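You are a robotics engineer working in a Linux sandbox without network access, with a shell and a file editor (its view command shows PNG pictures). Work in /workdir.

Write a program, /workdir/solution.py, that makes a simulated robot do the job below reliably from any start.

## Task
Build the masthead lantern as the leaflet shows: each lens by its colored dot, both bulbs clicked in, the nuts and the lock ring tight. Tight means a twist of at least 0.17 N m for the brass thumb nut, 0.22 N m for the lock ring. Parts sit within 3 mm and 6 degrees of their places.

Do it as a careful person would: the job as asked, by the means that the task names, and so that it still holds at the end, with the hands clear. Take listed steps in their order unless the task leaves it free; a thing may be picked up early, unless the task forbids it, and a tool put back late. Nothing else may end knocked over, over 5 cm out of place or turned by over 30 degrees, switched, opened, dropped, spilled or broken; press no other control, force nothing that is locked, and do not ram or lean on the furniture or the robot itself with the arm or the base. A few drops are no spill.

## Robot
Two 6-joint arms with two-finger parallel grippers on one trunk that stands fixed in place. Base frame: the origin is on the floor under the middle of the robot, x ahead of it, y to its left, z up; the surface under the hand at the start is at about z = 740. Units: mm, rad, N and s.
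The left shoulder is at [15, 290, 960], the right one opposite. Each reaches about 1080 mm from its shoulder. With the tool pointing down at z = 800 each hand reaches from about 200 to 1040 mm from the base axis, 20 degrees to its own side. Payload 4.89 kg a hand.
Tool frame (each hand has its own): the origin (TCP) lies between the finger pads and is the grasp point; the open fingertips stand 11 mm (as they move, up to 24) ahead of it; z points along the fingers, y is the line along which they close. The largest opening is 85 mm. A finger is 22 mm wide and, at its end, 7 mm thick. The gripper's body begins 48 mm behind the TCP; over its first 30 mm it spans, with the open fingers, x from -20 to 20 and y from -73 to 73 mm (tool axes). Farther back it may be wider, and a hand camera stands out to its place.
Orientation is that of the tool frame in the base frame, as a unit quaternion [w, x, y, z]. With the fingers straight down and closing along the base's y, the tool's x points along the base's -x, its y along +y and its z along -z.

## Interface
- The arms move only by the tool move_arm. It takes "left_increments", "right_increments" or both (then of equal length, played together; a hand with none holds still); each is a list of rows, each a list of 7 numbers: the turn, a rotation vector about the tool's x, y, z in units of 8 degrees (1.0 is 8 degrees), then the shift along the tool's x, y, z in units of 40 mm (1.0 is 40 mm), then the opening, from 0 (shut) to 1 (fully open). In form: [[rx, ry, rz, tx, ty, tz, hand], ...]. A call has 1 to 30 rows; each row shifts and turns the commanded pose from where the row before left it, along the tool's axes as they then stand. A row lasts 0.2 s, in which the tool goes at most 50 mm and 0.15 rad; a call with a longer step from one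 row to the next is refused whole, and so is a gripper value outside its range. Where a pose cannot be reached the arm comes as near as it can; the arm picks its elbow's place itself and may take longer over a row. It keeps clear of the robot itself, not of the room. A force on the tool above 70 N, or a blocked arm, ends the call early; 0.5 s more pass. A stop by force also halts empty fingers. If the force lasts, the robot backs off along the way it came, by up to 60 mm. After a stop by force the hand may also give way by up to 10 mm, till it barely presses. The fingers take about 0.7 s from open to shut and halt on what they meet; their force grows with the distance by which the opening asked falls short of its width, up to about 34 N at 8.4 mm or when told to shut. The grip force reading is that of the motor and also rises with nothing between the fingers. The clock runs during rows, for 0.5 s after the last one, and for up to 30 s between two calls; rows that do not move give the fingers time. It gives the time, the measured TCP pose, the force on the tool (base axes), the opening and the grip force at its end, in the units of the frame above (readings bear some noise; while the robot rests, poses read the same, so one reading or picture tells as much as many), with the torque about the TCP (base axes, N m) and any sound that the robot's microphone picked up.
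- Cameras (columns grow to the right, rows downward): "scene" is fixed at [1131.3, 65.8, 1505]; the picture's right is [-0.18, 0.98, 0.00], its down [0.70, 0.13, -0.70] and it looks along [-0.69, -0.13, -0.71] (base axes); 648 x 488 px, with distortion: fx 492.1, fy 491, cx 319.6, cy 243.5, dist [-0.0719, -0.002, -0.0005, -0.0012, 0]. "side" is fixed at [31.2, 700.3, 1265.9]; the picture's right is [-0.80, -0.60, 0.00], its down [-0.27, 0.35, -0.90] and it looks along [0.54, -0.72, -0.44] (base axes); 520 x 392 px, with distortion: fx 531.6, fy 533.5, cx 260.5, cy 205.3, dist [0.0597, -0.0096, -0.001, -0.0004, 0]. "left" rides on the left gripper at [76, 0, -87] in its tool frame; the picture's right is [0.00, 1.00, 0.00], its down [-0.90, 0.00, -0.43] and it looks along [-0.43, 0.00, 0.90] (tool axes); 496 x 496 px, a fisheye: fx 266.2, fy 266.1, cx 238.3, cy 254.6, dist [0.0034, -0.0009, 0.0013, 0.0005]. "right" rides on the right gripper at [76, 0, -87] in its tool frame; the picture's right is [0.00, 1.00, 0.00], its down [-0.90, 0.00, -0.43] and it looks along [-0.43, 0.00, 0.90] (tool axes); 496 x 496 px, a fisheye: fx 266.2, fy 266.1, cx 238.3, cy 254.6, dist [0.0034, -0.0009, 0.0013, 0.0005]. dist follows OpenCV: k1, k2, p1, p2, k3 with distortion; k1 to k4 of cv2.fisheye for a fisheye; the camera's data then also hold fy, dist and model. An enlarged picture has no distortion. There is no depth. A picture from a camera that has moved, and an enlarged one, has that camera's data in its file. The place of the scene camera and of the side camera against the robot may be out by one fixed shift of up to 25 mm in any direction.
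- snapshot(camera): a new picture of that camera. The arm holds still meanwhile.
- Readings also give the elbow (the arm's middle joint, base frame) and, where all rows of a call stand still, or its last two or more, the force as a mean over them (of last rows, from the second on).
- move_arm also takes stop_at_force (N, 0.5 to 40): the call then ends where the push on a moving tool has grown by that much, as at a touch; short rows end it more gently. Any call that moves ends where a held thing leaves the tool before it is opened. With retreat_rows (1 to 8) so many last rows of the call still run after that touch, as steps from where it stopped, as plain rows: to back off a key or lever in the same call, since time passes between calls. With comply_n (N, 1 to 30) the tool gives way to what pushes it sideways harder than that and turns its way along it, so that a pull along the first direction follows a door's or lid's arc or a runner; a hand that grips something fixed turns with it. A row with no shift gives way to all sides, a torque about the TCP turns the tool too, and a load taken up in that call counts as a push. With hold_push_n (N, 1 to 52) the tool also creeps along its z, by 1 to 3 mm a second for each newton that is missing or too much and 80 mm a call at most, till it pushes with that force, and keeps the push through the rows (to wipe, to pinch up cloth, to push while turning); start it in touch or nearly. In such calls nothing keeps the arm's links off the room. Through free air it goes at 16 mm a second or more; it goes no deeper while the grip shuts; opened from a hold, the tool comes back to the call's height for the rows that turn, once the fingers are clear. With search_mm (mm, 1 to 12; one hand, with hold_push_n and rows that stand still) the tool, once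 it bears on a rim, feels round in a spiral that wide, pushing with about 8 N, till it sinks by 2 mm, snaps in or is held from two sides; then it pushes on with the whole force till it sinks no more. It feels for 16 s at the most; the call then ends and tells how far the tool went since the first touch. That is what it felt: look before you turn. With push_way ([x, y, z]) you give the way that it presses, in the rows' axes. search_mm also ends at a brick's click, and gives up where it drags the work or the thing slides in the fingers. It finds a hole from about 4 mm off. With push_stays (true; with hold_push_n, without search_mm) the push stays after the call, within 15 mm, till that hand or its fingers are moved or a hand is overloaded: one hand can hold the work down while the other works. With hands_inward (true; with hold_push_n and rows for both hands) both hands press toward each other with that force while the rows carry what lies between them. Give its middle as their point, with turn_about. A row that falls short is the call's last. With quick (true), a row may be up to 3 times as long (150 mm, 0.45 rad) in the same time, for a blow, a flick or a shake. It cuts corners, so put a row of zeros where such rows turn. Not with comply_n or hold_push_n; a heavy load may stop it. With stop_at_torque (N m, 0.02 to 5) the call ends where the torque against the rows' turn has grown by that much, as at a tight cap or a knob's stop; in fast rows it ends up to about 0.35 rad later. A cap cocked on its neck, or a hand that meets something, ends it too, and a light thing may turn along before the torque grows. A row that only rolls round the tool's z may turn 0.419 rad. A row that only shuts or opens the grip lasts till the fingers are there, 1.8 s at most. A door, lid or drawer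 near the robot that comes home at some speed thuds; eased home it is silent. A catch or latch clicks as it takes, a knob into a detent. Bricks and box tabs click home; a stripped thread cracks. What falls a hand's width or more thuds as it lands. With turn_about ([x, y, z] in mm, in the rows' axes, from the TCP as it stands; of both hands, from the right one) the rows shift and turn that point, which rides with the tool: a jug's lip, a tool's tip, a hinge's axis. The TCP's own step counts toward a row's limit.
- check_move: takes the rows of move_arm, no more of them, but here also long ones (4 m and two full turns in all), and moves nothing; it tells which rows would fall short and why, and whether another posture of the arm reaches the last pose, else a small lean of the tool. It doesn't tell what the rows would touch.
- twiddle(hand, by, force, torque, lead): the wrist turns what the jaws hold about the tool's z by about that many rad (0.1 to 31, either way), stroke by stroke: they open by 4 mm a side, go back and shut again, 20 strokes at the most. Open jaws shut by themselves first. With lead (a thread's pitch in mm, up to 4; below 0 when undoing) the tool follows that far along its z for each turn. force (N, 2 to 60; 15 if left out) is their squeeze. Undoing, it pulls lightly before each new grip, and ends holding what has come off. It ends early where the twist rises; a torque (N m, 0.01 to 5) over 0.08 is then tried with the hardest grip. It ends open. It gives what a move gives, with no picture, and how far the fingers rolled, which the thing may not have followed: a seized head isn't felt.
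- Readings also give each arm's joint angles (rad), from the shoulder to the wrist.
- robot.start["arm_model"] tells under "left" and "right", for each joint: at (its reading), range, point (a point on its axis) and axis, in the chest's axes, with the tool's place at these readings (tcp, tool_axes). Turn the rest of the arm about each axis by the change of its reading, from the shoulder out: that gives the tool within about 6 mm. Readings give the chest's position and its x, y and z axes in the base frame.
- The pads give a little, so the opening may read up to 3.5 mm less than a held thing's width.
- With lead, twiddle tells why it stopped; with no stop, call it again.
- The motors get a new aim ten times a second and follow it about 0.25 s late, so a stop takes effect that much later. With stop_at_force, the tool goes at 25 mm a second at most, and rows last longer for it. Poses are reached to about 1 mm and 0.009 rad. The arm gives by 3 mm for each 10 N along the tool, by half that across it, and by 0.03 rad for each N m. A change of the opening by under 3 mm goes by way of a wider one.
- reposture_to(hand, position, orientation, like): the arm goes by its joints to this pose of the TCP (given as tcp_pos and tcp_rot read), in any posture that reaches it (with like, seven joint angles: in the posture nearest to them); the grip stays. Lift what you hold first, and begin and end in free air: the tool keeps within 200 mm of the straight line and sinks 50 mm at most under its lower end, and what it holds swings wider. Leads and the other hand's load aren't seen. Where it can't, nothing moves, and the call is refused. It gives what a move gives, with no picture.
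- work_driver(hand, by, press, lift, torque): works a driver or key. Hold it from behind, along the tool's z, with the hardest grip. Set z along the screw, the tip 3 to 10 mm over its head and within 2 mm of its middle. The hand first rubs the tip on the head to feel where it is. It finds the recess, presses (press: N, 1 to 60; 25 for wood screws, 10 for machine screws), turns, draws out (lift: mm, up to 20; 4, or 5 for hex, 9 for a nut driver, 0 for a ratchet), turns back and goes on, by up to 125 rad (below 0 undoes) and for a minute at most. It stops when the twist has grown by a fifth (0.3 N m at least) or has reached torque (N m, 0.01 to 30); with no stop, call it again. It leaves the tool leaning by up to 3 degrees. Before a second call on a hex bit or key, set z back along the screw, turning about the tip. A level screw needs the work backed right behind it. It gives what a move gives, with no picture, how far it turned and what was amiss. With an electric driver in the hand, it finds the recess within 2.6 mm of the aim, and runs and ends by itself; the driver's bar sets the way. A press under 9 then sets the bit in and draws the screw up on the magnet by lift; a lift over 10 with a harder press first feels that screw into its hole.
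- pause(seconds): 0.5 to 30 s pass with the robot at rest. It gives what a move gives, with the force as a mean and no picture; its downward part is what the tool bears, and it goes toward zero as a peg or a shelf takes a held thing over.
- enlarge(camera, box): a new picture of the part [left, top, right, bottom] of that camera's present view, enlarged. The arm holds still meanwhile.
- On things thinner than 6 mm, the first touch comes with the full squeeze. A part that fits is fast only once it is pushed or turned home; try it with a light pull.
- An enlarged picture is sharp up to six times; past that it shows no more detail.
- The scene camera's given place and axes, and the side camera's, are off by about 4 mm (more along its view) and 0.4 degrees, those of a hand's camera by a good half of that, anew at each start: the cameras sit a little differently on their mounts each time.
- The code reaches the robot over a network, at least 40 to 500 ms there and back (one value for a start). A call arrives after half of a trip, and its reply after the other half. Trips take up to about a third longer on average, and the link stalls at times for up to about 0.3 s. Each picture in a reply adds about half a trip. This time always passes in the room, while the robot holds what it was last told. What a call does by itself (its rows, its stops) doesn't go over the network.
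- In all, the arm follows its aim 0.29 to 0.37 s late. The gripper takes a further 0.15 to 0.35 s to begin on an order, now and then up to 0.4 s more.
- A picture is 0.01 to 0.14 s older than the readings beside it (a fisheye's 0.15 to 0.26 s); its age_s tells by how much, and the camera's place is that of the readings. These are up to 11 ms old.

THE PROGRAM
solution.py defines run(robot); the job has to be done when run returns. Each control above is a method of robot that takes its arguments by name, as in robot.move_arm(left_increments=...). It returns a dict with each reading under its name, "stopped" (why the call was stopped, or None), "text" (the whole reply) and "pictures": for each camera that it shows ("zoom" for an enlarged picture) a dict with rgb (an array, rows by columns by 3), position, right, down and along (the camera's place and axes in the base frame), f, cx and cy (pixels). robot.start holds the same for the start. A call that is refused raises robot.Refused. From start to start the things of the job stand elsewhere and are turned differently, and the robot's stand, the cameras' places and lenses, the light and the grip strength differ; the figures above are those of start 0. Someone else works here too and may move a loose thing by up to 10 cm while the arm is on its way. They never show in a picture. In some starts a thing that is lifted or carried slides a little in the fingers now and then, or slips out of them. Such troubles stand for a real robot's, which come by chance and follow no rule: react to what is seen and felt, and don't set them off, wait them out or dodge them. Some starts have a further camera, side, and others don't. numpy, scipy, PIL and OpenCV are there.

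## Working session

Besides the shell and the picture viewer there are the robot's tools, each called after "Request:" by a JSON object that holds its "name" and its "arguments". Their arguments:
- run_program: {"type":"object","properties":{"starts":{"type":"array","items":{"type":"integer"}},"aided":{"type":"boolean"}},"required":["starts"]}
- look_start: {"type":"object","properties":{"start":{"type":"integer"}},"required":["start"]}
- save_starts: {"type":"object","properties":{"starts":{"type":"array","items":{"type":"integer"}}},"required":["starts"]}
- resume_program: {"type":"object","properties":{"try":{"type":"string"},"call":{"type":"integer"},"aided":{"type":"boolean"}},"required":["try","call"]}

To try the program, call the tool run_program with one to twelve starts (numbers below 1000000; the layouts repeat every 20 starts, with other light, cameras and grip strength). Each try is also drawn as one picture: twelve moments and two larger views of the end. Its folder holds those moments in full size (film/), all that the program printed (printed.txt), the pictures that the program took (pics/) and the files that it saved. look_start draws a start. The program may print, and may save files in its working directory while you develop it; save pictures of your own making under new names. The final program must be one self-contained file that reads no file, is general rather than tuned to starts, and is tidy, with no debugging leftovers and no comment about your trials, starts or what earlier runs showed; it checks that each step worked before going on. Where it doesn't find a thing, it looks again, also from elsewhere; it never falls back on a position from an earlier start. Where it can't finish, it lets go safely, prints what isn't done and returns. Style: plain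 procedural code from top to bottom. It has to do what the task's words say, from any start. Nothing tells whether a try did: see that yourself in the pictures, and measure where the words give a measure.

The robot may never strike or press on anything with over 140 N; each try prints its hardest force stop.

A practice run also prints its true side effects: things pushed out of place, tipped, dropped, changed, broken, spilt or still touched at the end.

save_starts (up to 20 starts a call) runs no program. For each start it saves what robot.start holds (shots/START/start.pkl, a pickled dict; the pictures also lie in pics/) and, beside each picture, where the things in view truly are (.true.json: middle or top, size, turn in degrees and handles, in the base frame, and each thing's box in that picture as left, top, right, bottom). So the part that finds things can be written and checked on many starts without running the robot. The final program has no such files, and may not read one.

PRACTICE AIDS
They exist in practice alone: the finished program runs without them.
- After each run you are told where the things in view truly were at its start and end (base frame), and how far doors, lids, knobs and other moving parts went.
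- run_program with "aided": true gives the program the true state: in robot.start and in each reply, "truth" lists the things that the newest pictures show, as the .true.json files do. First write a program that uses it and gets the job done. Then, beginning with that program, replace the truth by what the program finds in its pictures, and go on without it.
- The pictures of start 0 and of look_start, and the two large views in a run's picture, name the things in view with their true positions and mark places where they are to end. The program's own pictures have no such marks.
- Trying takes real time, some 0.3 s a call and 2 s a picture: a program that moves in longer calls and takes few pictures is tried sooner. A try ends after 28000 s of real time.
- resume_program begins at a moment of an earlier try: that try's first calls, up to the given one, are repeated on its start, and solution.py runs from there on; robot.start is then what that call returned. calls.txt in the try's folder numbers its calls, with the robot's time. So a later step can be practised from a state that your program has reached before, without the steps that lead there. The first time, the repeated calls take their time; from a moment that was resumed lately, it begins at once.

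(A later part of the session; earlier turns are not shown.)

Request:
{"name": "run_program", "arguments": {"starts": [0,1,2,3,4,5,7,8,10,11,14,19], "aided": true}}

```text
start 0: the program ran to its end; ended at 1372 s after 450 calls; force stops 0; side effects: none; picture: runs/011_start0/film.png
truly, at the start (base frame, mm): lantern base middle [544.0, 50.0, 779.0], turned -157.0 degrees; light screen middle [541.0, -196.0, 778.0], turned 93.0 degrees; light screen middle [453.0, -112.0, 764.0], turned 86.0 degrees; light screen middle [633.0, -397.0, 764.0], turned -27.0 degrees; red lens middle [518.0, 233.0, 764.0], turned -40.0 degrees; green lens middle [475.0, 331.0, 764.0], turned -30.0 degrees; white lens middle [399.0, 220.0, 764.0], turned -145.0 degrees; lantern deck middle [667.0, 307.0, 763.0], turned -122.0 degrees; seal ring middle [679.0, -121.0, 744.0], turned -118.0 degrees; lens dome middle [626.0, -223.0, 760.0], turned -101.0 degrees; wide bulb middle [481.0, -278.0, 758.0], turned -8.0 degrees; slim bulb middle [385.0, -392.0, 759.0], turned 91.0 degrees; brass thumb nut middle [367.0, -98.0, 748.0], turned 107.0 degrees; brass thumb nut middle [404.0, -150.0, 748.0], turned -15.0 degrees; brass thumb nut middle [422.0, -305.0, 748.0], turned 76.0 degrees; lock ring middle [635.0, -315.0, 752.0], turned -149.0 degrees
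truly, at the end (base frame, mm): lantern base middle [539.0, 44.0, 779.0], turned 151.0 degrees; light screen middle [559.0, 81.0, 778.0], turned 61.0 degrees; light screen middle [498.0, 49.0, 778.0], turned 174.0 degrees; light screen middle [565.0, 12.0, 778.0], turned -51.0 degrees; red lens middle [445.0, 86.0, 751.0], turned 159.0 degrees; green lens middle [583.0, 49.0, 778.0], turned 6.0 degrees; white lens middle [520.0, 8.0, 778.0], turned -118.0 degrees; lantern deck middle [539.0, 45.0, 825.0], turned 151.0 degrees; seal ring middle [538.0, 45.0, 836.0], turned -167.0 degrees; lens dome middle [539.0, 44.0, 860.0], turned 150.0 degrees; wide bulb middle [539.0, 44.0, 779.0], turned -89.0 degrees; slim bulb middle [539.0, 45.0, 851.0], turned 42.0 degrees; brass thumb nut middle [568.0, 97.0, 816.0], turned 90.0 degrees; brass thumb nut middle [479.0, 51.0, 816.0], turned -96.0 degrees; brass thumb nut middle [576.0, -2.0, 816.0], turned -33.0 degrees; lock ring middle [539.0, 45.0, 836.0], turned 151.0 degrees

start 1: the program ran to its end; ended at 1306 s after 439 calls; force stops 0; side effects: none; picture: runs/011_start1/film.png
truly, at the start (base frame, mm): lantern base middle [582.0, 196.0, 779.0], turned 14.0 degrees; light screen middle [568.0, 47.0, 764.0], turned 169.0 degrees; light screen middle [406.0, 212.0, 764.0], turned 30.0 degrees; light screen middle [435.0, 72.0, 764.0], turned 58.0 degrees; red lens middle [532.0, 325.0, 764.0], turned -112.0 degrees; green lens middle [358.0, 423.0, 764.0], turned -15.0 degrees; white lens middle [394.0, 306.0, 764.0], turned 164.0 degrees; lantern deck middle [475.0, 463.0, 763.0], turned -87.0 degrees; seal ring middle [647.0, -9.0, 744.0], turned 82.0 degrees; lens dome middle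 [537.0, -283.0, 760.0], turned -92.0 degrees; wide bulb middle [357.0, -47.0, 758.0], turned -147.0 degrees; slim bulb middle [490.0, -196.0, 759.0], turned 7.0 degrees; brass thumb nut middle [462.0, -22.0, 748.0], turned 83.0 degrees; brass thumb nut middle [427.0, -132.0, 748.0], turned -128.0 degrees; brass thumb nut middle [375.0, 34.0, 748.0], turned 141.0 degrees; lock ring middle [647.0, -134.0, 752.0], turned -124.0 degrees
truly, at the end (base frame, mm): lantern base middle [581.0, 196.0, 779.0], turned 9.0 degrees; light screen middle [588.0, 154.0, 778.0], turned -81.0 degrees; light screen middle [617.0, 218.0, 778.0], turned 32.0 degrees; light screen middle [539.0, 206.0, 778.0], turned 168.0 degrees; red lens middle [622.0, 176.0, 778.0], turned -25.0 degrees; green lens middle [547.0, 165.0, 778.0], turned -136.0 degrees; white lens middle [573.0, 237.0, 778.0], turned 100.0 degrees; lantern deck middle [581.0, 196.0, 825.0], turned 9.0 degrees; seal ring middle [581.0, 196.0, 836.0], turned 77.0 degrees; lens dome middle [581.0, 197.0, 860.0], turned -96.0 degrees; wide bulb middle [581.0, 196.0, 779.0], turned 148.0 degrees; slim bulb middle [581.0, 196.0, 851.0], turned 3.0 degrees; brass thumb nut middle [591.0, 137.0, 816.0], turned 46.0 degrees; brass thumb nut middle [632.0, 228.0, 816.0], turned -132.0 degrees; brass thumb nut middle [522.0, 210.0, 816.0], turned 108.0 degrees; lock ring middle [581.0, 196.0, 836.0], turned -141.0 degrees

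start 2: the program ran to its end; ended at 1336 s after 469 calls; force stops 0; side effects: none; picture: runs/011_start2/film.png
truly, at the start (base frame, mm): lantern base middle [514.0, 80.0, 779.0], turned 61.0 degrees; light screen middle [721.0, 22.0, 772.0], turned 89.0 degrees; light screen middle [351.0, 77.0, 764.0], turned -9.0 degrees; light screen middle [407.0, -197.0, 764.0], turned 52.0 degrees; red lens middle [533.0, 209.0, 764.0], turned 95.0 degrees; green lens middle [429.0, 415.0, 764.0], turned 171.0 degrees; white lens middle [368.0, 240.0, 764.0], turned 163.0 degrees; lantern deck middle [590.0, 346.0, 763.0], turned 69.0 degrees; seal ring middle [709.0, 31.0, 744.0], turned -150.0 degrees; lens dome middle [387.0, -266.0, 760.0], turned -103.0 degrees; wide bulb middle [467.0, -227.0, 758.0], turned 94.0 degrees; slim bulb middle [584.0, -359.0, 759.0], turned 6.0 degrees; brass thumb nut middle [385.0, 26.0, 748.0], turned -88.0 degrees; brass thumb nut middle [385.0, -110.0, 748.0], turned -104.0 degrees; brass thumb nut middle [429.0, -132.0, 748.0], turned -93.0 degrees; lock ring middle [674.0, -260.0, 752.0], turned 48.0 degrees
truly, at the end (base frame, mm): lantern base middle [513.0, 82.0, 779.0], turned 34.0 degrees; light screen middle [537.0, 47.0, 778.0], turned -56.0 degrees; light screen middle [535.0, 117.0, 778.0], turned 56.0 degrees; light screen middle [472.0, 74.0, 778.0], turned -168.0 degrees; red lens middle [559.0, 83.0, 778.0], turned 2.0 degrees; green lens middle [497.0, 39.0, 778.0], turned -110.0 degrees; white lens middle [489.0, 116.0, 778.0], turned 126.0 degrees; lantern deck middle [514.0, 82.0, 825.0], turned 34.0 degrees; seal ring middle [514.0, 82.0, 836.0], turned -176.0 degrees; lens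 dome middle [514.0, 82.0, 860.0], turned -129.0 degrees; wide bulb middle [513.0, 82.0, 779.0], turned 97.0 degrees; slim bulb middle [514.0, 82.0, 851.0], turned -20.0 degrees; brass thumb nut middle [547.0, 32.0, 816.0], turned -144.0 degrees; brass thumb nut middle [546.0, 132.0, 816.0], turned -132.0 degrees; brass thumb nut middle [454.0, 70.0, 816.0], turned -140.0 degrees; lock ring middle [514.0, 82.0, 836.0], turned 9.0 degrees

start 3: the program ran to its end; ended at 1418 s after 455 calls; force stops 0; side effects: none; picture: runs/011_start3/film.png
truly, at the start (base frame, mm): lantern base middle [516.0, 61.0, 779.0], turned -101.0 degrees; light screen middle [361.0, -210.0, 764.0], turned -83.0 degrees; light screen middle [727.0, -198.0, 764.0], turned 62.0 degrees; light screen middle [420.0, -331.0, 764.0], turned -112.0 degrees; red lens middle [690.0, 131.0, 764.0], turned -86.0 degrees; green lens middle [484.0, 383.0, 764.0], turned 144.0 degrees; white lens middle [394.0, 225.0, 764.0], turned -145.0 degrees; lantern deck middle [650.0, 397.0, 763.0], turned -163.0 degrees; seal ring middle [643.0, -152.0, 744.0], turned 3.0 degrees; lens dome middle [721.0, -11.0, 760.0], turned 68.0 degrees; wide bulb middle [467.0, -321.0, 758.0], turned 33.0 degrees; slim bulb middle [596.0, -258.0, 759.0], turned 11.0 degrees; brass thumb nut middle [393.0, 1.0, 748.0], turned -131.0 degrees; brass thumb nut middle [361.0, -134.0, 748.0], turned -146.0 degrees; brass thumb nut middle [372.0, -251.0, 748.0], turned -49.0 degrees; lock ring middle [622.0, -325.0, 752.0], turned -73.0 degrees
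truly, at the end (base frame, mm): lantern base middle [515.0, 60.0, 779.0], turned -110.0 degrees; light screen middle [477.0, 74.0, 778.0], turned 160.0 degrees; light screen middle [517.0, 17.0, 778.0], turned -88.0 degrees; light screen middle [545.0, 91.0, 778.0], turned 47.0 degrees; red lens middle [479.0, 32.0, 778.0], turned -143.0 degrees; green lens middle [504.0, 104.0, 778.0], turned 104.0 degrees; white lens middle [554.0, 46.0, 778.0], turned -20.0 degrees; lantern deck middle [515.0, 60.0, 825.0], turned -110.0 degrees; seal ring middle [515.0, 59.0, 836.0], turned -6.0 degrees; lens dome middle [516.0, 60.0, 860.0], turned 59.0 degrees; wide bulb middle [515.0, 60.0, 779.0], turned 24.0 degrees; slim bulb middle [515.0, 60.0, 851.0], turned 61.0 degrees; brass thumb nut middle [459.0, 81.0, 816.0], turned -175.0 degrees; brass thumb nut middle [518.0, 0.0, 816.0], turned 175.0 degrees; brass thumb nut middle [556.0, 104.0, 816.0], turned -87.0 degrees; lock ring middle [515.0, 60.0, 836.0], turned -96.0 degrees

start 4: the program ran to its end; ended at 1315 s after 393 calls; force stops 0; side effects: none; picture: runs/011_start4/film.png
truly, at the start (base frame, mm): lantern base middle [391.0, 91.0, 779.0], turned 175.0 degrees; light screen middle [440.0, -67.0, 764.0], turned 180.0 degrees; light screen middle [345.0, -194.0, 764.0], turned -60.0 degrees; light screen middle [425.0, -168.0, 751.0], turned -154.0 degrees; red lens middle [443.0, 228.0, 764.0], turned -26.0 degrees; green lens middle [390.0, 439.0, 764.0], turned -80.0 degrees; white lens middle [345.0, 293.0, 764.0], turned 95.0 degrees; lantern deck middle [600.0, 334.0, 763.0], turned 0.0 degrees; seal ring middle [581.0, -23.0, 744.0], turned 8.0 degrees; lens dome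 middle [612.0, -379.0, 760.0], turned 73.0 degrees; wide bulb middle [629.0, -166.0, 758.0], turned 111.0 degrees; slim bulb middle [479.0, -349.0, 759.0], turned 91.0 degrees; brass thumb nut middle [305.0, -52.0, 748.0], turned 123.0 degrees; brass thumb nut middle [377.0, -168.0, 748.0], turned -1.0 degrees; brass thumb nut middle [328.0, -121.0, 748.0], turned -164.0 degrees; lock ring middle [646.0, -245.0, 752.0], turned -9.0 degrees
truly, at the end (base frame, mm): lantern base middle [390.0, 90.0, 779.0], turned 171.0 degrees; light screen middle [397.0, 132.0, 778.0], turned 81.0 degrees; light screen middle [349.0, 81.0, 778.0], turned -167.0 degrees; light screen middle [425.0, -168.0, 751.0], turned -154.0 degrees; red lens middle [356.0, 121.0, 778.0], turned 138.0 degrees; green lens middle [430.0, 110.0, 778.0], turned 25.0 degrees; white lens middle [383.0, 50.0, 778.0], turned -99.0 degrees; lantern deck middle [390.0, 90.0, 825.0], turned 171.0 degrees; seal ring middle [390.0, 90.0, 836.0], turned 5.0 degrees; lens dome middle [390.0, 90.0, 860.0], turned 69.0 degrees; wide bulb middle [390.0, 90.0, 779.0], turned 166.0 degrees; slim bulb middle [390.0, 90.0, 851.0], turned 87.0 degrees; brass thumb nut middle [399.0, 150.0, 816.0], turned 151.0 degrees; brass thumb nut middle [331.0, 77.0, 816.0], turned -32.0 degrees; brass thumb nut middle [441.0, 59.0, 816.0], turned 141.0 degrees; lock ring middle [390.0, 90.0, 836.0], turned -29.0 degrees

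start 5: the program ran to its end; ended at 1369 s after 457 calls; force stops 0; side effects: none; picture: runs/011_start5/film.png
truly, at the start (base frame, mm): lantern base middle [543.0, 239.0, 779.0], turned 177.0 degrees; light screen middle [305.0, 117.0, 764.0], turned 45.0 degrees; light screen middle [307.0, -137.0, 764.0], turned 90.0 degrees; light screen middle [484.0, 106.0, 764.0], turned -5.0 degrees; red lens middle [484.0, 375.0, 764.0], turned 54.0 degrees; green lens middle [427.0, 490.0, 764.0], turned 60.0 degrees; white lens middle [346.0, 234.0, 764.0], turned 169.0 degrees; lantern deck middle [631.0, 472.0, 763.0], turned -17.0 degrees; seal ring middle [615.0, 57.0, 744.0], turned -105.0 degrees; lens dome middle [367.0, -145.0, 760.0], turned 62.0 degrees; wide bulb middle [581.0, -17.0, 758.0], turned -51.0 degrees; slim bulb middle [421.0, -69.0, 759.0], turned 25.0 degrees; brass thumb nut middle [423.0, 181.0, 748.0], turned -95.0 degrees; brass thumb nut middle [357.0, 58.0, 748.0], turned -66.0 degrees; brass thumb nut middle [391.0, 4.0, 748.0], turned -23.0 degrees; lock ring middle [654.0, -203.0, 752.0], turned -86.0 degrees
truly, at the end (base frame, mm): lantern base middle [542.0, 238.0, 779.0], turned 180.0 degrees; light screen middle [542.0, 280.0, 778.0], turned 90.0 degrees; light screen middle [504.0, 222.0, 778.0], turned -158.0 degrees; light screen middle [581.0, 221.0, 778.0], turned -23.0 degrees; red lens middle [504.0, 263.0, 778.0], turned 147.0 degrees; green lens middle [579.0, 263.0, 778.0], turned 36.0 degrees; white lens middle [541.0, 196.0, 778.0], turned -91.0 degrees; lantern deck middle [542.0, 237.0, 825.0], turned 179.0 degrees; seal ring middle [542.0, 238.0, 836.0], turned -102.0 degrees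; lens dome middle [542.0, 237.0, 860.0], turned 60.0 degrees; wide bulb middle [542.0, 238.0, 779.0], turned -81.0 degrees; slim bulb middle [542.0, 237.0, 851.0], turned -12.0 degrees; brass thumb nut middle [542.0, 298.0, 816.0], turned -114.0 degrees; brass thumb nut middle [486.0, 215.0, 816.0], turned -45.0 degrees; brass thumb nut middle [597.0, 215.0, 816.0], turned 13.0 degrees; lock ring middle [542.0, 237.0, 836.0], turned -97.0 degrees

start 7: the program ran to its end; ended at 1461 s after 512 calls; force stops 0; side effects: none; picture: runs/011_start7/film.png
truly, at the start (base frame, mm): lantern base middle [612.0, 108.0, 779.0], turned -62.0 degrees; light screen middle [412.0, 216.0, 764.0], turned -103.0 degrees; light screen middle [697.0, -87.0, 764.0], turned -5.0 degrees; light screen middle [451.0, -99.0, 764.0], turned 124.0 degrees; red lens middle [534.0, 261.0, 764.0], turned -84.0 degrees; green lens middle [411.0, 471.0, 764.0], turned -153.0 degrees; white lens middle [441.0, 345.0, 764.0], turned 171.0 degrees; lantern deck middle [579.0, 404.0, 763.0], turned 130.0 degrees; seal ring middle [611.0, -61.0, 744.0], turned -173.0 degrees; lens dome middle [677.0, -293.0, 760.0], turned 131.0 degrees; wide bulb middle [675.0, -123.0, 758.0], turned -84.0 degrees; slim bulb middle [467.0, -290.0, 759.0], turned 111.0 degrees; brass thumb nut middle [428.0, -13.0, 748.0], turned 175.0 degrees; brass thumb nut middle [396.0, -66.0, 748.0], turned 124.0 degrees; brass thumb nut middle [452.0, -199.0, 748.0], turned -18.0 degrees; lock ring middle [792.0, -65.0, 752.0], turned 153.0 degrees
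truly, at the end (base frame, mm): lantern base middle [611.0, 109.0, 779.0], turned -73.0 degrees; light screen middle [571.0, 96.0, 778.0], turned -165.0 degrees; light screen middle [639.0, 76.0, 778.0], turned -50.0 degrees; light screen middle [616.0, 150.0, 778.0], turned 84.0 degrees; red lens middle [600.0, 65.0, 778.0], turned -104.0 degrees; green lens middle [575.0, 137.0, 778.0], turned 142.0 degrees; white lens middle [651.0, 121.0, 778.0], turned 17.0 degrees; lantern deck middle [612.0, 109.0, 825.0], turned -73.0 degrees; seal ring middle [612.0, 108.0, 836.0], turned -179.0 degrees; lens dome middle [612.0, 108.0, 860.0], turned 120.0 degrees; wide bulb middle [611.0, 109.0, 779.0], turned -155.0 degrees; slim bulb middle [612.0, 109.0, 851.0], turned 101.0 degrees; brass thumb nut middle [554.0, 91.0, 816.0], turned 54.0 degrees; brass thumb nut middle [650.0, 62.0, 816.0], turned 85.0 degrees; brass thumb nut middle [617.0, 168.0, 816.0], turned -115.0 degrees; lock ring middle [612.0, 109.0, 836.0], turned 128.0 degrees

start 8: the program ran to its end; ended at 1455 s after 493 calls; force stops 0; side effects: lantern nut on the floor; picture: runs/011_start8/film.png
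truly, at the start (base frame, mm): lantern base middle [401.0, 145.0, 779.0], turned -73.0 degrees; light screen middle [528.0, 19.0, 778.0], turned -135.0 degrees; light screen middle [529.0, -131.0, 778.0], turned 101.0 degrees; light screen middle [501.0, -273.0, 764.0], turned 37.0 degrees; red lens middle [416.0, 321.0, 764.0], turned 150.0 degrees; green lens middle [371.0, 417.0, 764.0], turned -68.0 degrees; white lens middle [314.0, 305.0, 764.0], turned 102.0 degrees; lantern deck middle [559.0, 485.0, 763.0], turned 68.0 degrees; seal ring middle [571.0, 82.0, 744.0], turned 89.0 degrees; lens dome middle [655.0, -107.0, 760.0], turned -104.0 degrees; wide bulb middle [617.0, -6.0, 758.0], turned 60.0 degrees; slim bulb middle [374.0, -164.0, 759.0], turned -47.0 degrees; brass thumb nut middle [389.0, 12.0, 748.0], turned 98.0 degrees; brass thumb nut middle [338.0, 18.0, 748.0], turned -89.0 degrees; brass thumb nut middle [335.0, -85.0, 748.0], turned 99.0 degrees; lock ring middle [602.0, -198.0, 752.0], turned -101.0 degrees
truly, at the end (base frame, mm): lantern base middle [396.0, 153.0, 779.0], turned -68.0 degrees; light screen middle [357.0, 133.0, 785.0], turned -172.0 degrees; light screen middle [424.0, 123.0, 778.0], turned -45.0 degrees; light screen middle [395.0, 194.0, 778.0], turned 89.0 degrees; red lens middle [386.0, 109.0, 778.0], turned -102.0 degrees; green lens middle [359.0, 178.0, 778.0], turned 146.0 degrees; white lens middle [432.0, 169.0, 778.0], turned 23.0 degrees; lantern deck middle [397.0, 153.0, 830.0], turned -67.0 degrees; seal ring middle [399.0, 152.0, 842.0], turned 84.0 degrees; lens dome middle [401.0, 152.0, 865.0], turned -109.0 degrees; wide bulb middle [396.0, 153.0, 779.0], turned 78.0 degrees; slim bulb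 middle [491.0, 167.0, 748.0], turned -105.0 degrees; brass thumb nut middle [1262.0, -85.0, 12.0], turned -10.0 degrees; brass thumb nut middle [438.0, 110.0, 817.0], turned -74.0 degrees; brass thumb nut middle [389.0, 312.0, 748.0], turned 90.0 degrees; lock ring middle [399.0, 152.0, 842.0], turned 137.0 degrees

start 10: the program ran to its end; ended at 1312 s after 441 calls; force stops 0; side effects: none; picture: runs/011_start10/film.png
truly, at the start (base frame, mm): lantern base middle [502.0, 86.0, 779.0], turned -90.0 degrees; light screen middle [306.0, -156.0, 764.0], turned -31.0 degrees; light screen middle [360.0, -7.0, 764.0], turned 136.0 degrees; light screen middle [359.0, -252.0, 764.0], turned 50.0 degrees; red lens middle [430.0, 217.0, 764.0], turned 60.0 degrees; green lens middle [280.0, 250.0, 764.0], turned -176.0 degrees; white lens middle [337.0, 263.0, 764.0], turned -5.0 degrees; lantern deck middle [481.0, 451.0, 763.0], turned 179.0 degrees; seal ring middle [626.0, 45.0, 744.0], turned -79.0 degrees; lens dome middle [317.0, 88.0, 760.0], turned -141.0 degrees; wide bulb middle [409.0, -318.0, 758.0], turned 172.0 degrees; slim bulb middle [403.0, -357.0, 759.0], turned -45.0 degrees; brass thumb nut middle [344.0, -23.0, 748.0], turned 23.0 degrees; brass thumb nut middle [345.0, -75.0, 748.0], turned 10.0 degrees; brass thumb nut middle [297.0, -106.0, 748.0], turned 89.0 degrees; lock ring middle [592.0, -229.0, 752.0], turned 84.0 degrees
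truly, at the end (base frame, mm): lantern base middle [499.0, 86.0, 779.0], turned -94.0 degrees; light screen middle [458.0, 89.0, 778.0], turned 176.0 degrees; light screen middle [512.0, 47.0, 778.0], turned -72.0 degrees; light screen middle [518.0, 124.0, 778.0], turned 64.0 degrees; red lens middle [472.0, 51.0, 778.0], turned -127.0 degrees; green lens middle [477.0, 126.0, 778.0], turned 121.0 degrees; white lens middle [541.0, 84.0, 778.0], turned -4.0 degrees; lantern deck middle [500.0, 87.0, 825.0], turned -94.0 degrees; seal ring middle [499.0, 87.0, 836.0], turned -82.0 degrees; lens dome middle [499.0, 86.0, 860.0], turned -144.0 degrees; wide bulb middle [499.0, 86.0, 779.0], turned 79.0 degrees; slim bulb middle [500.0, 87.0, 851.0], turned -48.0 degrees; brass thumb nut middle [440.0, 90.0, 816.0], turned -103.0 degrees; brass thumb nut middle [519.0, 30.0, 816.0], turned -50.0 degrees; brass thumb nut middle [526.0, 140.0, 816.0], turned 47.0 degrees; lock ring middle [500.0, 87.0, 836.0], turned 60.0 degrees

start 11: the program ran to its end; ended at 1348 s after 425 calls; force stops 0; side effects: none; picture: runs/011_start11/film.png
truly, at the start (base frame, mm): lantern base middle [624.0, 90.0, 779.0], turned 99.0 degrees; light screen middle [350.0, -258.0, 764.0], turned 58.0 degrees; light screen middle [647.0, -351.0, 764.0], turned -124.0 degrees; light screen middle [493.0, -14.0, 764.0], turned -5.0 degrees; red lens middle [491.0, 217.0, 764.0], turned -170.0 degrees; green lens middle [405.0, 307.0, 764.0], turned -104.0 degrees; white lens middle [448.0, 85.0, 764.0], turned -127.0 degrees; lantern deck middle [667.0, 371.0, 763.0], turned -30.0 degrees; seal ring middle [741.0, -69.0, 744.0], turned 139.0 degrees;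 lens dome middle [733.0, -185.0, 760.0], turned -18.0 degrees; wide bulb middle [601.0, -230.0, 749.0], turned -104.0 degrees; slim bulb middle [586.0, -338.0, 759.0], turned 51.0 degrees; brass thumb nut middle [393.0, -138.0, 748.0], turned -22.0 degrees; brass thumb nut middle [468.0, -143.0, 748.0], turned -4.0 degrees; brass thumb nut middle [445.0, -198.0, 748.0], turned -137.0 degrees; lock ring middle [648.0, -253.0, 752.0], turned 15.0 degrees
truly, at the end (base frame, mm): lantern base middle [624.0, 90.0, 779.0], turned 89.0 degrees; light screen middle [665.0, 90.0, 778.0], turned -1.0 degrees; light screen middle [608.0, 129.0, 778.0], turned 113.0 degrees; light screen middle [608.0, 52.0, 778.0], turned -113.0 degrees; red lens middle [649.0, 127.0, 778.0], turned 56.0 degrees; green lens middle [650.0, 53.0, 778.0], turned -55.0 degrees; white lens middle [582.0, 89.0, 778.0], turned -178.0 degrees; lantern deck middle [624.0, 90.0, 825.0], turned 90.0 degrees; seal ring middle [624.0, 90.0, 836.0], turned 130.0 degrees; lens dome middle [624.0, 90.0, 860.0], turned -27.0 degrees; wide bulb middle [601.0, -230.0, 749.0], turned -104.0 degrees; slim bulb middle [624.0, 90.0, 851.0], turned 42.0 degrees; brass thumb nut middle [684.0, 90.0, 816.0], turned -21.0 degrees; brass thumb nut middle [601.0, 146.0, 816.0], turned -97.0 degrees; brass thumb nut middle [600.0, 35.0, 816.0], turned -171.0 degrees; lock ring middle [624.0, 90.0, 836.0], turned 21.0 degrees

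start 14: the program ran to its end; ended at 1322 s after 457 calls; force stops 0; side effects: none; picture: runs/011_start14/film.png
truly, at the start (base frame, mm): lantern base middle [605.0, 232.0, 779.0], turned -100.0 degrees; light screen middle [732.0, -2.0, 764.0], turned -143.0 degrees; light screen middle [754.0, 228.0, 764.0], turned -175.0 degrees; light screen middle [663.0, 8.0, 764.0], turned 138.0 degrees; red lens middle [514.0, 386.0, 764.0], turned 88.0 degrees; green lens middle [529.0, 539.0, 764.0], turned 126.0 degrees; white lens middle [440.0, 280.0, 764.0], turned -123.0 degrees; lantern deck middle [780.0, 506.0, 763.0], turned -47.0 degrees; seal ring middle [681.0, 39.0, 744.0], turned -8.0 degrees; lens dome middle [779.0, 63.0, 760.0], turned 87.0 degrees; wide bulb middle [467.0, -114.0, 758.0], turned -89.0 degrees; slim bulb middle [498.0, -159.0, 759.0], turned 23.0 degrees; brass thumb nut middle [477.0, 59.0, 748.0], turned 104.0 degrees; brass thumb nut middle [495.0, -57.0, 748.0], turned -100.0 degrees; brass thumb nut middle [444.0, 8.0, 748.0], turned 77.0 degrees; lock ring middle [760.0, -118.0, 752.0], turned 67.0 degrees
truly, at the end (base frame, mm): lantern base middle [602.0, 232.0, 779.0], turned -109.0 degrees; light screen middle [562.0, 246.0, 778.0], turned 160.0 degrees; light screen middle [756.0, 254.0, 744.0], turned -179.0 degrees; light screen middle [630.0, 264.0, 778.0], turned 48.0 degrees; red lens middle [566.0, 205.0, 778.0], turned -143.0 degrees; green lens middle [589.0, 276.0, 778.0], turned 106.0 degrees; white lens middle [640.0, 220.0, 778.0], turned -18.0 degrees; lantern deck middle [601.0, 232.0, 825.0], turned -109.0 degrees; seal ring middle [601.0, 232.0, 836.0], turned -17.0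 degrees; lens dome middle [601.0, 232.0, 860.0], turned 78.0 degrees; wide bulb middle [602.0, 232.0, 779.0], turned 171.0 degrees; slim bulb middle [601.0, 232.0, 851.0], turned 14.0 degrees; brass thumb nut middle [545.0, 252.0, 816.0], turned 3.0 degrees; brass thumb nut middle [605.0, 172.0, 816.0], turned 109.0 degrees; brass thumb nut middle [642.0, 277.0, 816.0], turned 138.0 degrees; lock ring middle [601.0, 232.0, 836.0], turned 52.0 degrees

start 19: the program ran to its end; ended at 1307 s after 413 calls; force stops 0; side effects: none; picture: runs/011_start19/film.png
truly, at the start (base frame, mm): lantern base middle [467.0, 223.0, 779.0], turned 122.0 degrees; light screen middle [494.0, -174.0, 764.0], turned 75.0 degrees; light screen middle [478.0, 123.0, 744.0], turned -174.0 degrees; light screen middle [264.0, -6.0, 764.0], turned -79.0 degrees; red lens middle [384.0, 402.0, 764.0], turned 102.0 degrees; green lens middle [372.0, 526.0, 764.0], turned -162.0 degrees; white lens middle [318.0, 285.0, 764.0], turned 15.0 degrees; lantern deck middle [499.0, 602.0, 763.0], turned 106.0 degrees; seal ring middle [579.0, 79.0, 744.0], turned 2.0 degrees; lens dome middle [547.0, -28.0, 760.0], turned -156.0 degrees; wide bulb middle [556.0, -119.0, 758.0], turned -20.0 degrees; slim bulb middle [289.0, -106.0, 759.0], turned 33.0 degrees; brass thumb nut middle [308.0, 108.0, 748.0], turned 65.0 degrees; brass thumb nut middle [345.0, 59.0, 748.0], turned 58.0 degrees; brass thumb nut middle [327.0, -22.0, 748.0], turned -1.0 degrees; lock ring middle [661.0, -85.0, 752.0], turned 23.0 degrees
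truly, at the end (base frame, mm): lantern base middle [466.0, 223.0, 779.0], turned 118.0 degrees; light screen middle [450.0, -144.0, 758.0], turned -33.0 degrees; light screen middle [478.0, 123.0, 744.0], turned -174.0 degrees; light screen middle [469.0, 182.0, 778.0], turned -84.0 degrees; red lens middle [470.0, 268.0, 778.0], turned 84.0 degrees; green lens middle [505.0, 201.0, 778.0], turned -29.0 degrees; white lens middle [429.0, 205.0, 778.0], turned -153.0 degrees; lantern deck middle [466.0, 223.0, 825.0], turned 118.0 degrees; seal ring middle [466.0, 223.0, 836.0], turned -1.0 degrees; lens dome middle [466.0, 223.0, 860.0], turned -155.0 degrees; wide bulb middle [466.0, 223.0, 779.0], turned -84.0 degrees; slim bulb middle [466.0, 223.0, 851.0], turned 30.0 degrees; brass thumb nut middle [519.0, 251.0, 816.0], turned -90.0 degrees; brass thumb nut middle [419.0, 261.0, 816.0], turned 6.0 degrees; brass thumb nut middle [471.0, 163.0, 816.0], turned -39.0 degrees; lock ring middle [466.0, 223.0, 836.0], turned 13.0 degrees
```

```bash
cd /workdir; ls -l --time-style=full-iso runs/011*/printed.txt | cut -c30-; mkdir -p data; for d in runs/011*; do s=${d##*start}; mkdir -p data/$s; cp $d/meta.pkl $d/pics/*zoom* data/$s/; done; du -sh data; df -h . | tail -1
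```

```text
26-12-22 13:37:59.583341891 +0000 runs/011_start0/printed.txt
26-12-22 13:39:12.043019712 +0000 runs/011_start1/printed.txt
26-12-22 13:37:59.408663728 +0000 runs/011_start10/printed.txt
26-12-22 13:36:47.594731712 +0000 runs/011_start11/printed.txt
26-12-22 13:36:46.783730770 +0000 runs/011_start14/printed.txt
26-12-22 13:37:59.030001904 +0000 runs/011_start19/printed.txt
26-12-22 13:39:16.652842598 +0000 runs/011_start2/printed.txt
26-12-22 13:36:45.806049039 +0000 runs/011_start3/printed.txt
26-12-22 13:39:11.811891036 +0000 runs/011_start4/printed.txt
26-12-22 13:36:45.982198508 +0000 runs/011_start5/printed.txt
26-12-22 13:39:03.411222467 +0000 runs/011_start7/printed.txt
26-12-22 13:37:57.144663645 +0000 runs/011_start8/printed.txt
263M	data
/dev/vda        252G  2.4G   79G   3% /
```

```bash
cd /workdir && ls && ls dev data runs && cat dev/mech.py
```

```text
data
dev
pics
runs
shots
solution.py
start0
tmp
data:
0
1
10
11
14
19
2
3
4
5
7
8

dev:
ba1.py
ba2.py
base0.py
collect.py
meas.py
meas2.py
meas3.py
mech.py
mont.py

runs:
002_start0
003_start0
004_start0
005_start20
006_start20
006_start24
006_start39
007_start39
008_start20
009_start20
010_start20
011_start0
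011_start1
011_start10
011_start11
011_start14
011_start19
011_start2
011_start3
011_start4
011_start5
011_start7
011_start8
import numpy as np, cv2, pickle, sys
from scipy.spatial.transform import Rotation as Rot
S={'cmd':{},'grip':{'left':1.,'right':1.}}
DOWN=np.diag([-1.,1,-1])
def quatR(q): return Rot.from_quat([q[1],q[2],q[3],q[0]]).as_matrix()
def pose(h):
    r=S['r']; return np.array(r[h+'_tcp_pos'],float), quatR(r[h+'_tcp_rot'])
def Rz(a): return Rot.from_rotvec([0,0,a]).as_matrix()
def Ry(a): return Rot.from_rotvec([0,a,0]).as_matrix()
def rv(R): return Rot.from_matrix(R).as_rotvec()
def wrap(a): return (a+np.pi)%(2*np.pi)-np.pi
def heading(h,p):
    s=1 if h=='left' else -1
    d=np.array(p[:2])-[60,420*s]
    return np.arctan2(d[1],d[0])+s*np.arcsin(133/np.hypot(*d))
def yaw_of(R): return np.arctan2(-R[0,1],R[1,1])
STD=('time_s','left_','right_','chest','left joints','right joints','truth')
def log(tag,h):
    r=S['r'];p,R=pose(h)
    extra=[l for l in r['text'].split('\n') if not l.startswith(STD)]
    print(f"{S['n']} t{r['time_s']} {tag}",p,'e',p-S['cmd'][h][0],np.degrees(rv(R@S['cmd'][h][1].T)),'F',r.get(h+'_mean force',r[h+'_ft_force']),r[h+'_moment'],'w',r[h+'_width'],r[h+'_grip_force'],r['stopped'] or '',extra or '',flush=True)
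def call(name,**kw):
    S['n']=S.get('n',0)+1
    r=getattr(S['robot'],name)(**kw)
    if 'time_s' in r: S['r']=r
    return r
def sync(h):
    p,R=pose(h)
    S['cmd'][h]=(p,S['cmd'][h][1] if np.linalg.norm(rv(R@S['cmd'][h][1].T))<0.008 else R)
def play(h,rows,tag='',**kw):
    rows=[[float(x) for x in r] for r in rows]
    for i in range(0,len(rows),30):
        r=call('move_arm',**{h+'_increments':rows[i:i+30]},**kw)
        log(tag,h)
        if r['stopped']: break
    if r['stopped'] or 'hold_push_n' in kw or 'comply_n' in kw or np.linalg.norm(pose(h)[0]-S['cmd'][h][0])>8: sync(h)
    return r
def rows_to(h,p1,R1,step=40):
    p0,R0=S['cmd'][h];p1=np.array(p1,float)
    h0,h1=heading(h,p0),heading(h,p1)
    y0,y1=h0+wrap(yaw_of(R0)-h0),h1+wrap(yaw_of(R1)-h1)
    A,B=Rz(-y0)@R0,Rz(-y1)@R1;w=rv(A.T@B)
    n=max(1,int(np.ceil(max(np.linalg.norm(p1-p0)/step,np.hypot(y1-y0,np.linalg.norm(w))/0.14))))
    Rs=[Rz(y0+(y1-y0)*i/n)@A@Rot.from_rotvec(w*i/n).as_matrix() for i in range(n+1)]
    S['cmd'][h]=(p1,R1)
    return [[*(rv(Rs[i].T@Rs[i+1])/np.radians(8)),*(Rs[i].T@(p1-p0)/n/40),S['grip'][h]] for i in range(n)]
def still(h,n): return [[0,0,0,0,0,0,S['grip'][h]]]*n
def go(h,p,R=None,step=40,tag='go',**kw):
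    return play(h,rows_to(h,p,S['cmd'][h][1] if R is None else R,step),tag,**kw)
def servo(h,p,R,tol=0.35):
    go(h,p,R,3,'sv')
    for i in range(10):
        e=np.array(p)-pose(h)[0]
        if np.hypot(*e[:2])<tol and abs(e[2])<1: break
        go(h,S['cmd'][h][0]+e*0.7,R,3,'sv')
def grip(h,w,tag='grip'):
    S['grip'][h]=w/85; return play(h,still(h,2),tag)
def tip(w): return 24-(57-np.sqrt(57**2-(w/2-5)**2))*13/14.07
def truth(name): return [t for t in S['r']['truth'] if t['name']==name]
def showtruth(*names):
    for n in names: print('   T',n,[(t['centre'],t['yaw'],t['tilt']) for t in truth(n)])
SAFE=920
def pick(h,xy,ztip,yaw,w,wopen):
    R=Rz(yaw)@DOWN
    S['grip'][h]=wopen/85
    go(h,[*xy,SAFE],R)
    z=ztip+tip(w)
    go(h,[*xy,z+40],R,10)
    go(h,[*xy,z],R,3,stop_at_force=8)
    servo(h,[*xy,z],R,0.5)
    grip(h,0)
    p=pose(h)[0]
    go(h,[*xy,SAFE],R,20)
    return p
def park(h):
    p=S['cmd'][h][0]
    go(h,[p[0],p[1],max(p[2],SAFE+30)])
    go(h,[420,600 if h=='left' else -500,1000],DOWN)
def init(robot):
    S['robot']=robot; S['r']=robot.start
    sys.stdout=open('log.txt','w')
    np.set_printoptions(precision=1,suppress=True,linewidth=200)
    for h in('left','right'):
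        p,R=pose(h)
        S['cmd'][h]=(p,R)
        S['grip'][h]=0 if robot.start[h+'_grip_force']>8 else min(1,robot.start[h+'_width']/85)
def put(h,xy,z,yaw,force,n,wopen,**kw):
    R=Rz(yaw)@DOWN
    go(h,[*xy,max(SAFE,z+20)],R)
    go(h,[*xy,z+12],R,8)
    servo(h,[*xy,z],R)
    for k in range(n): play(h,still(h,15),'push',hold_push_n=force,**kw)
    if wopen: release(h,wopen)
def release(h,wopen):
    grip(h,wopen)
    p=S['cmd'][h][0]
    go(h,p+[0,0,25],None,5)
    go(h,[p[0],p[1],max(SAFE,p[2]+50)])
```

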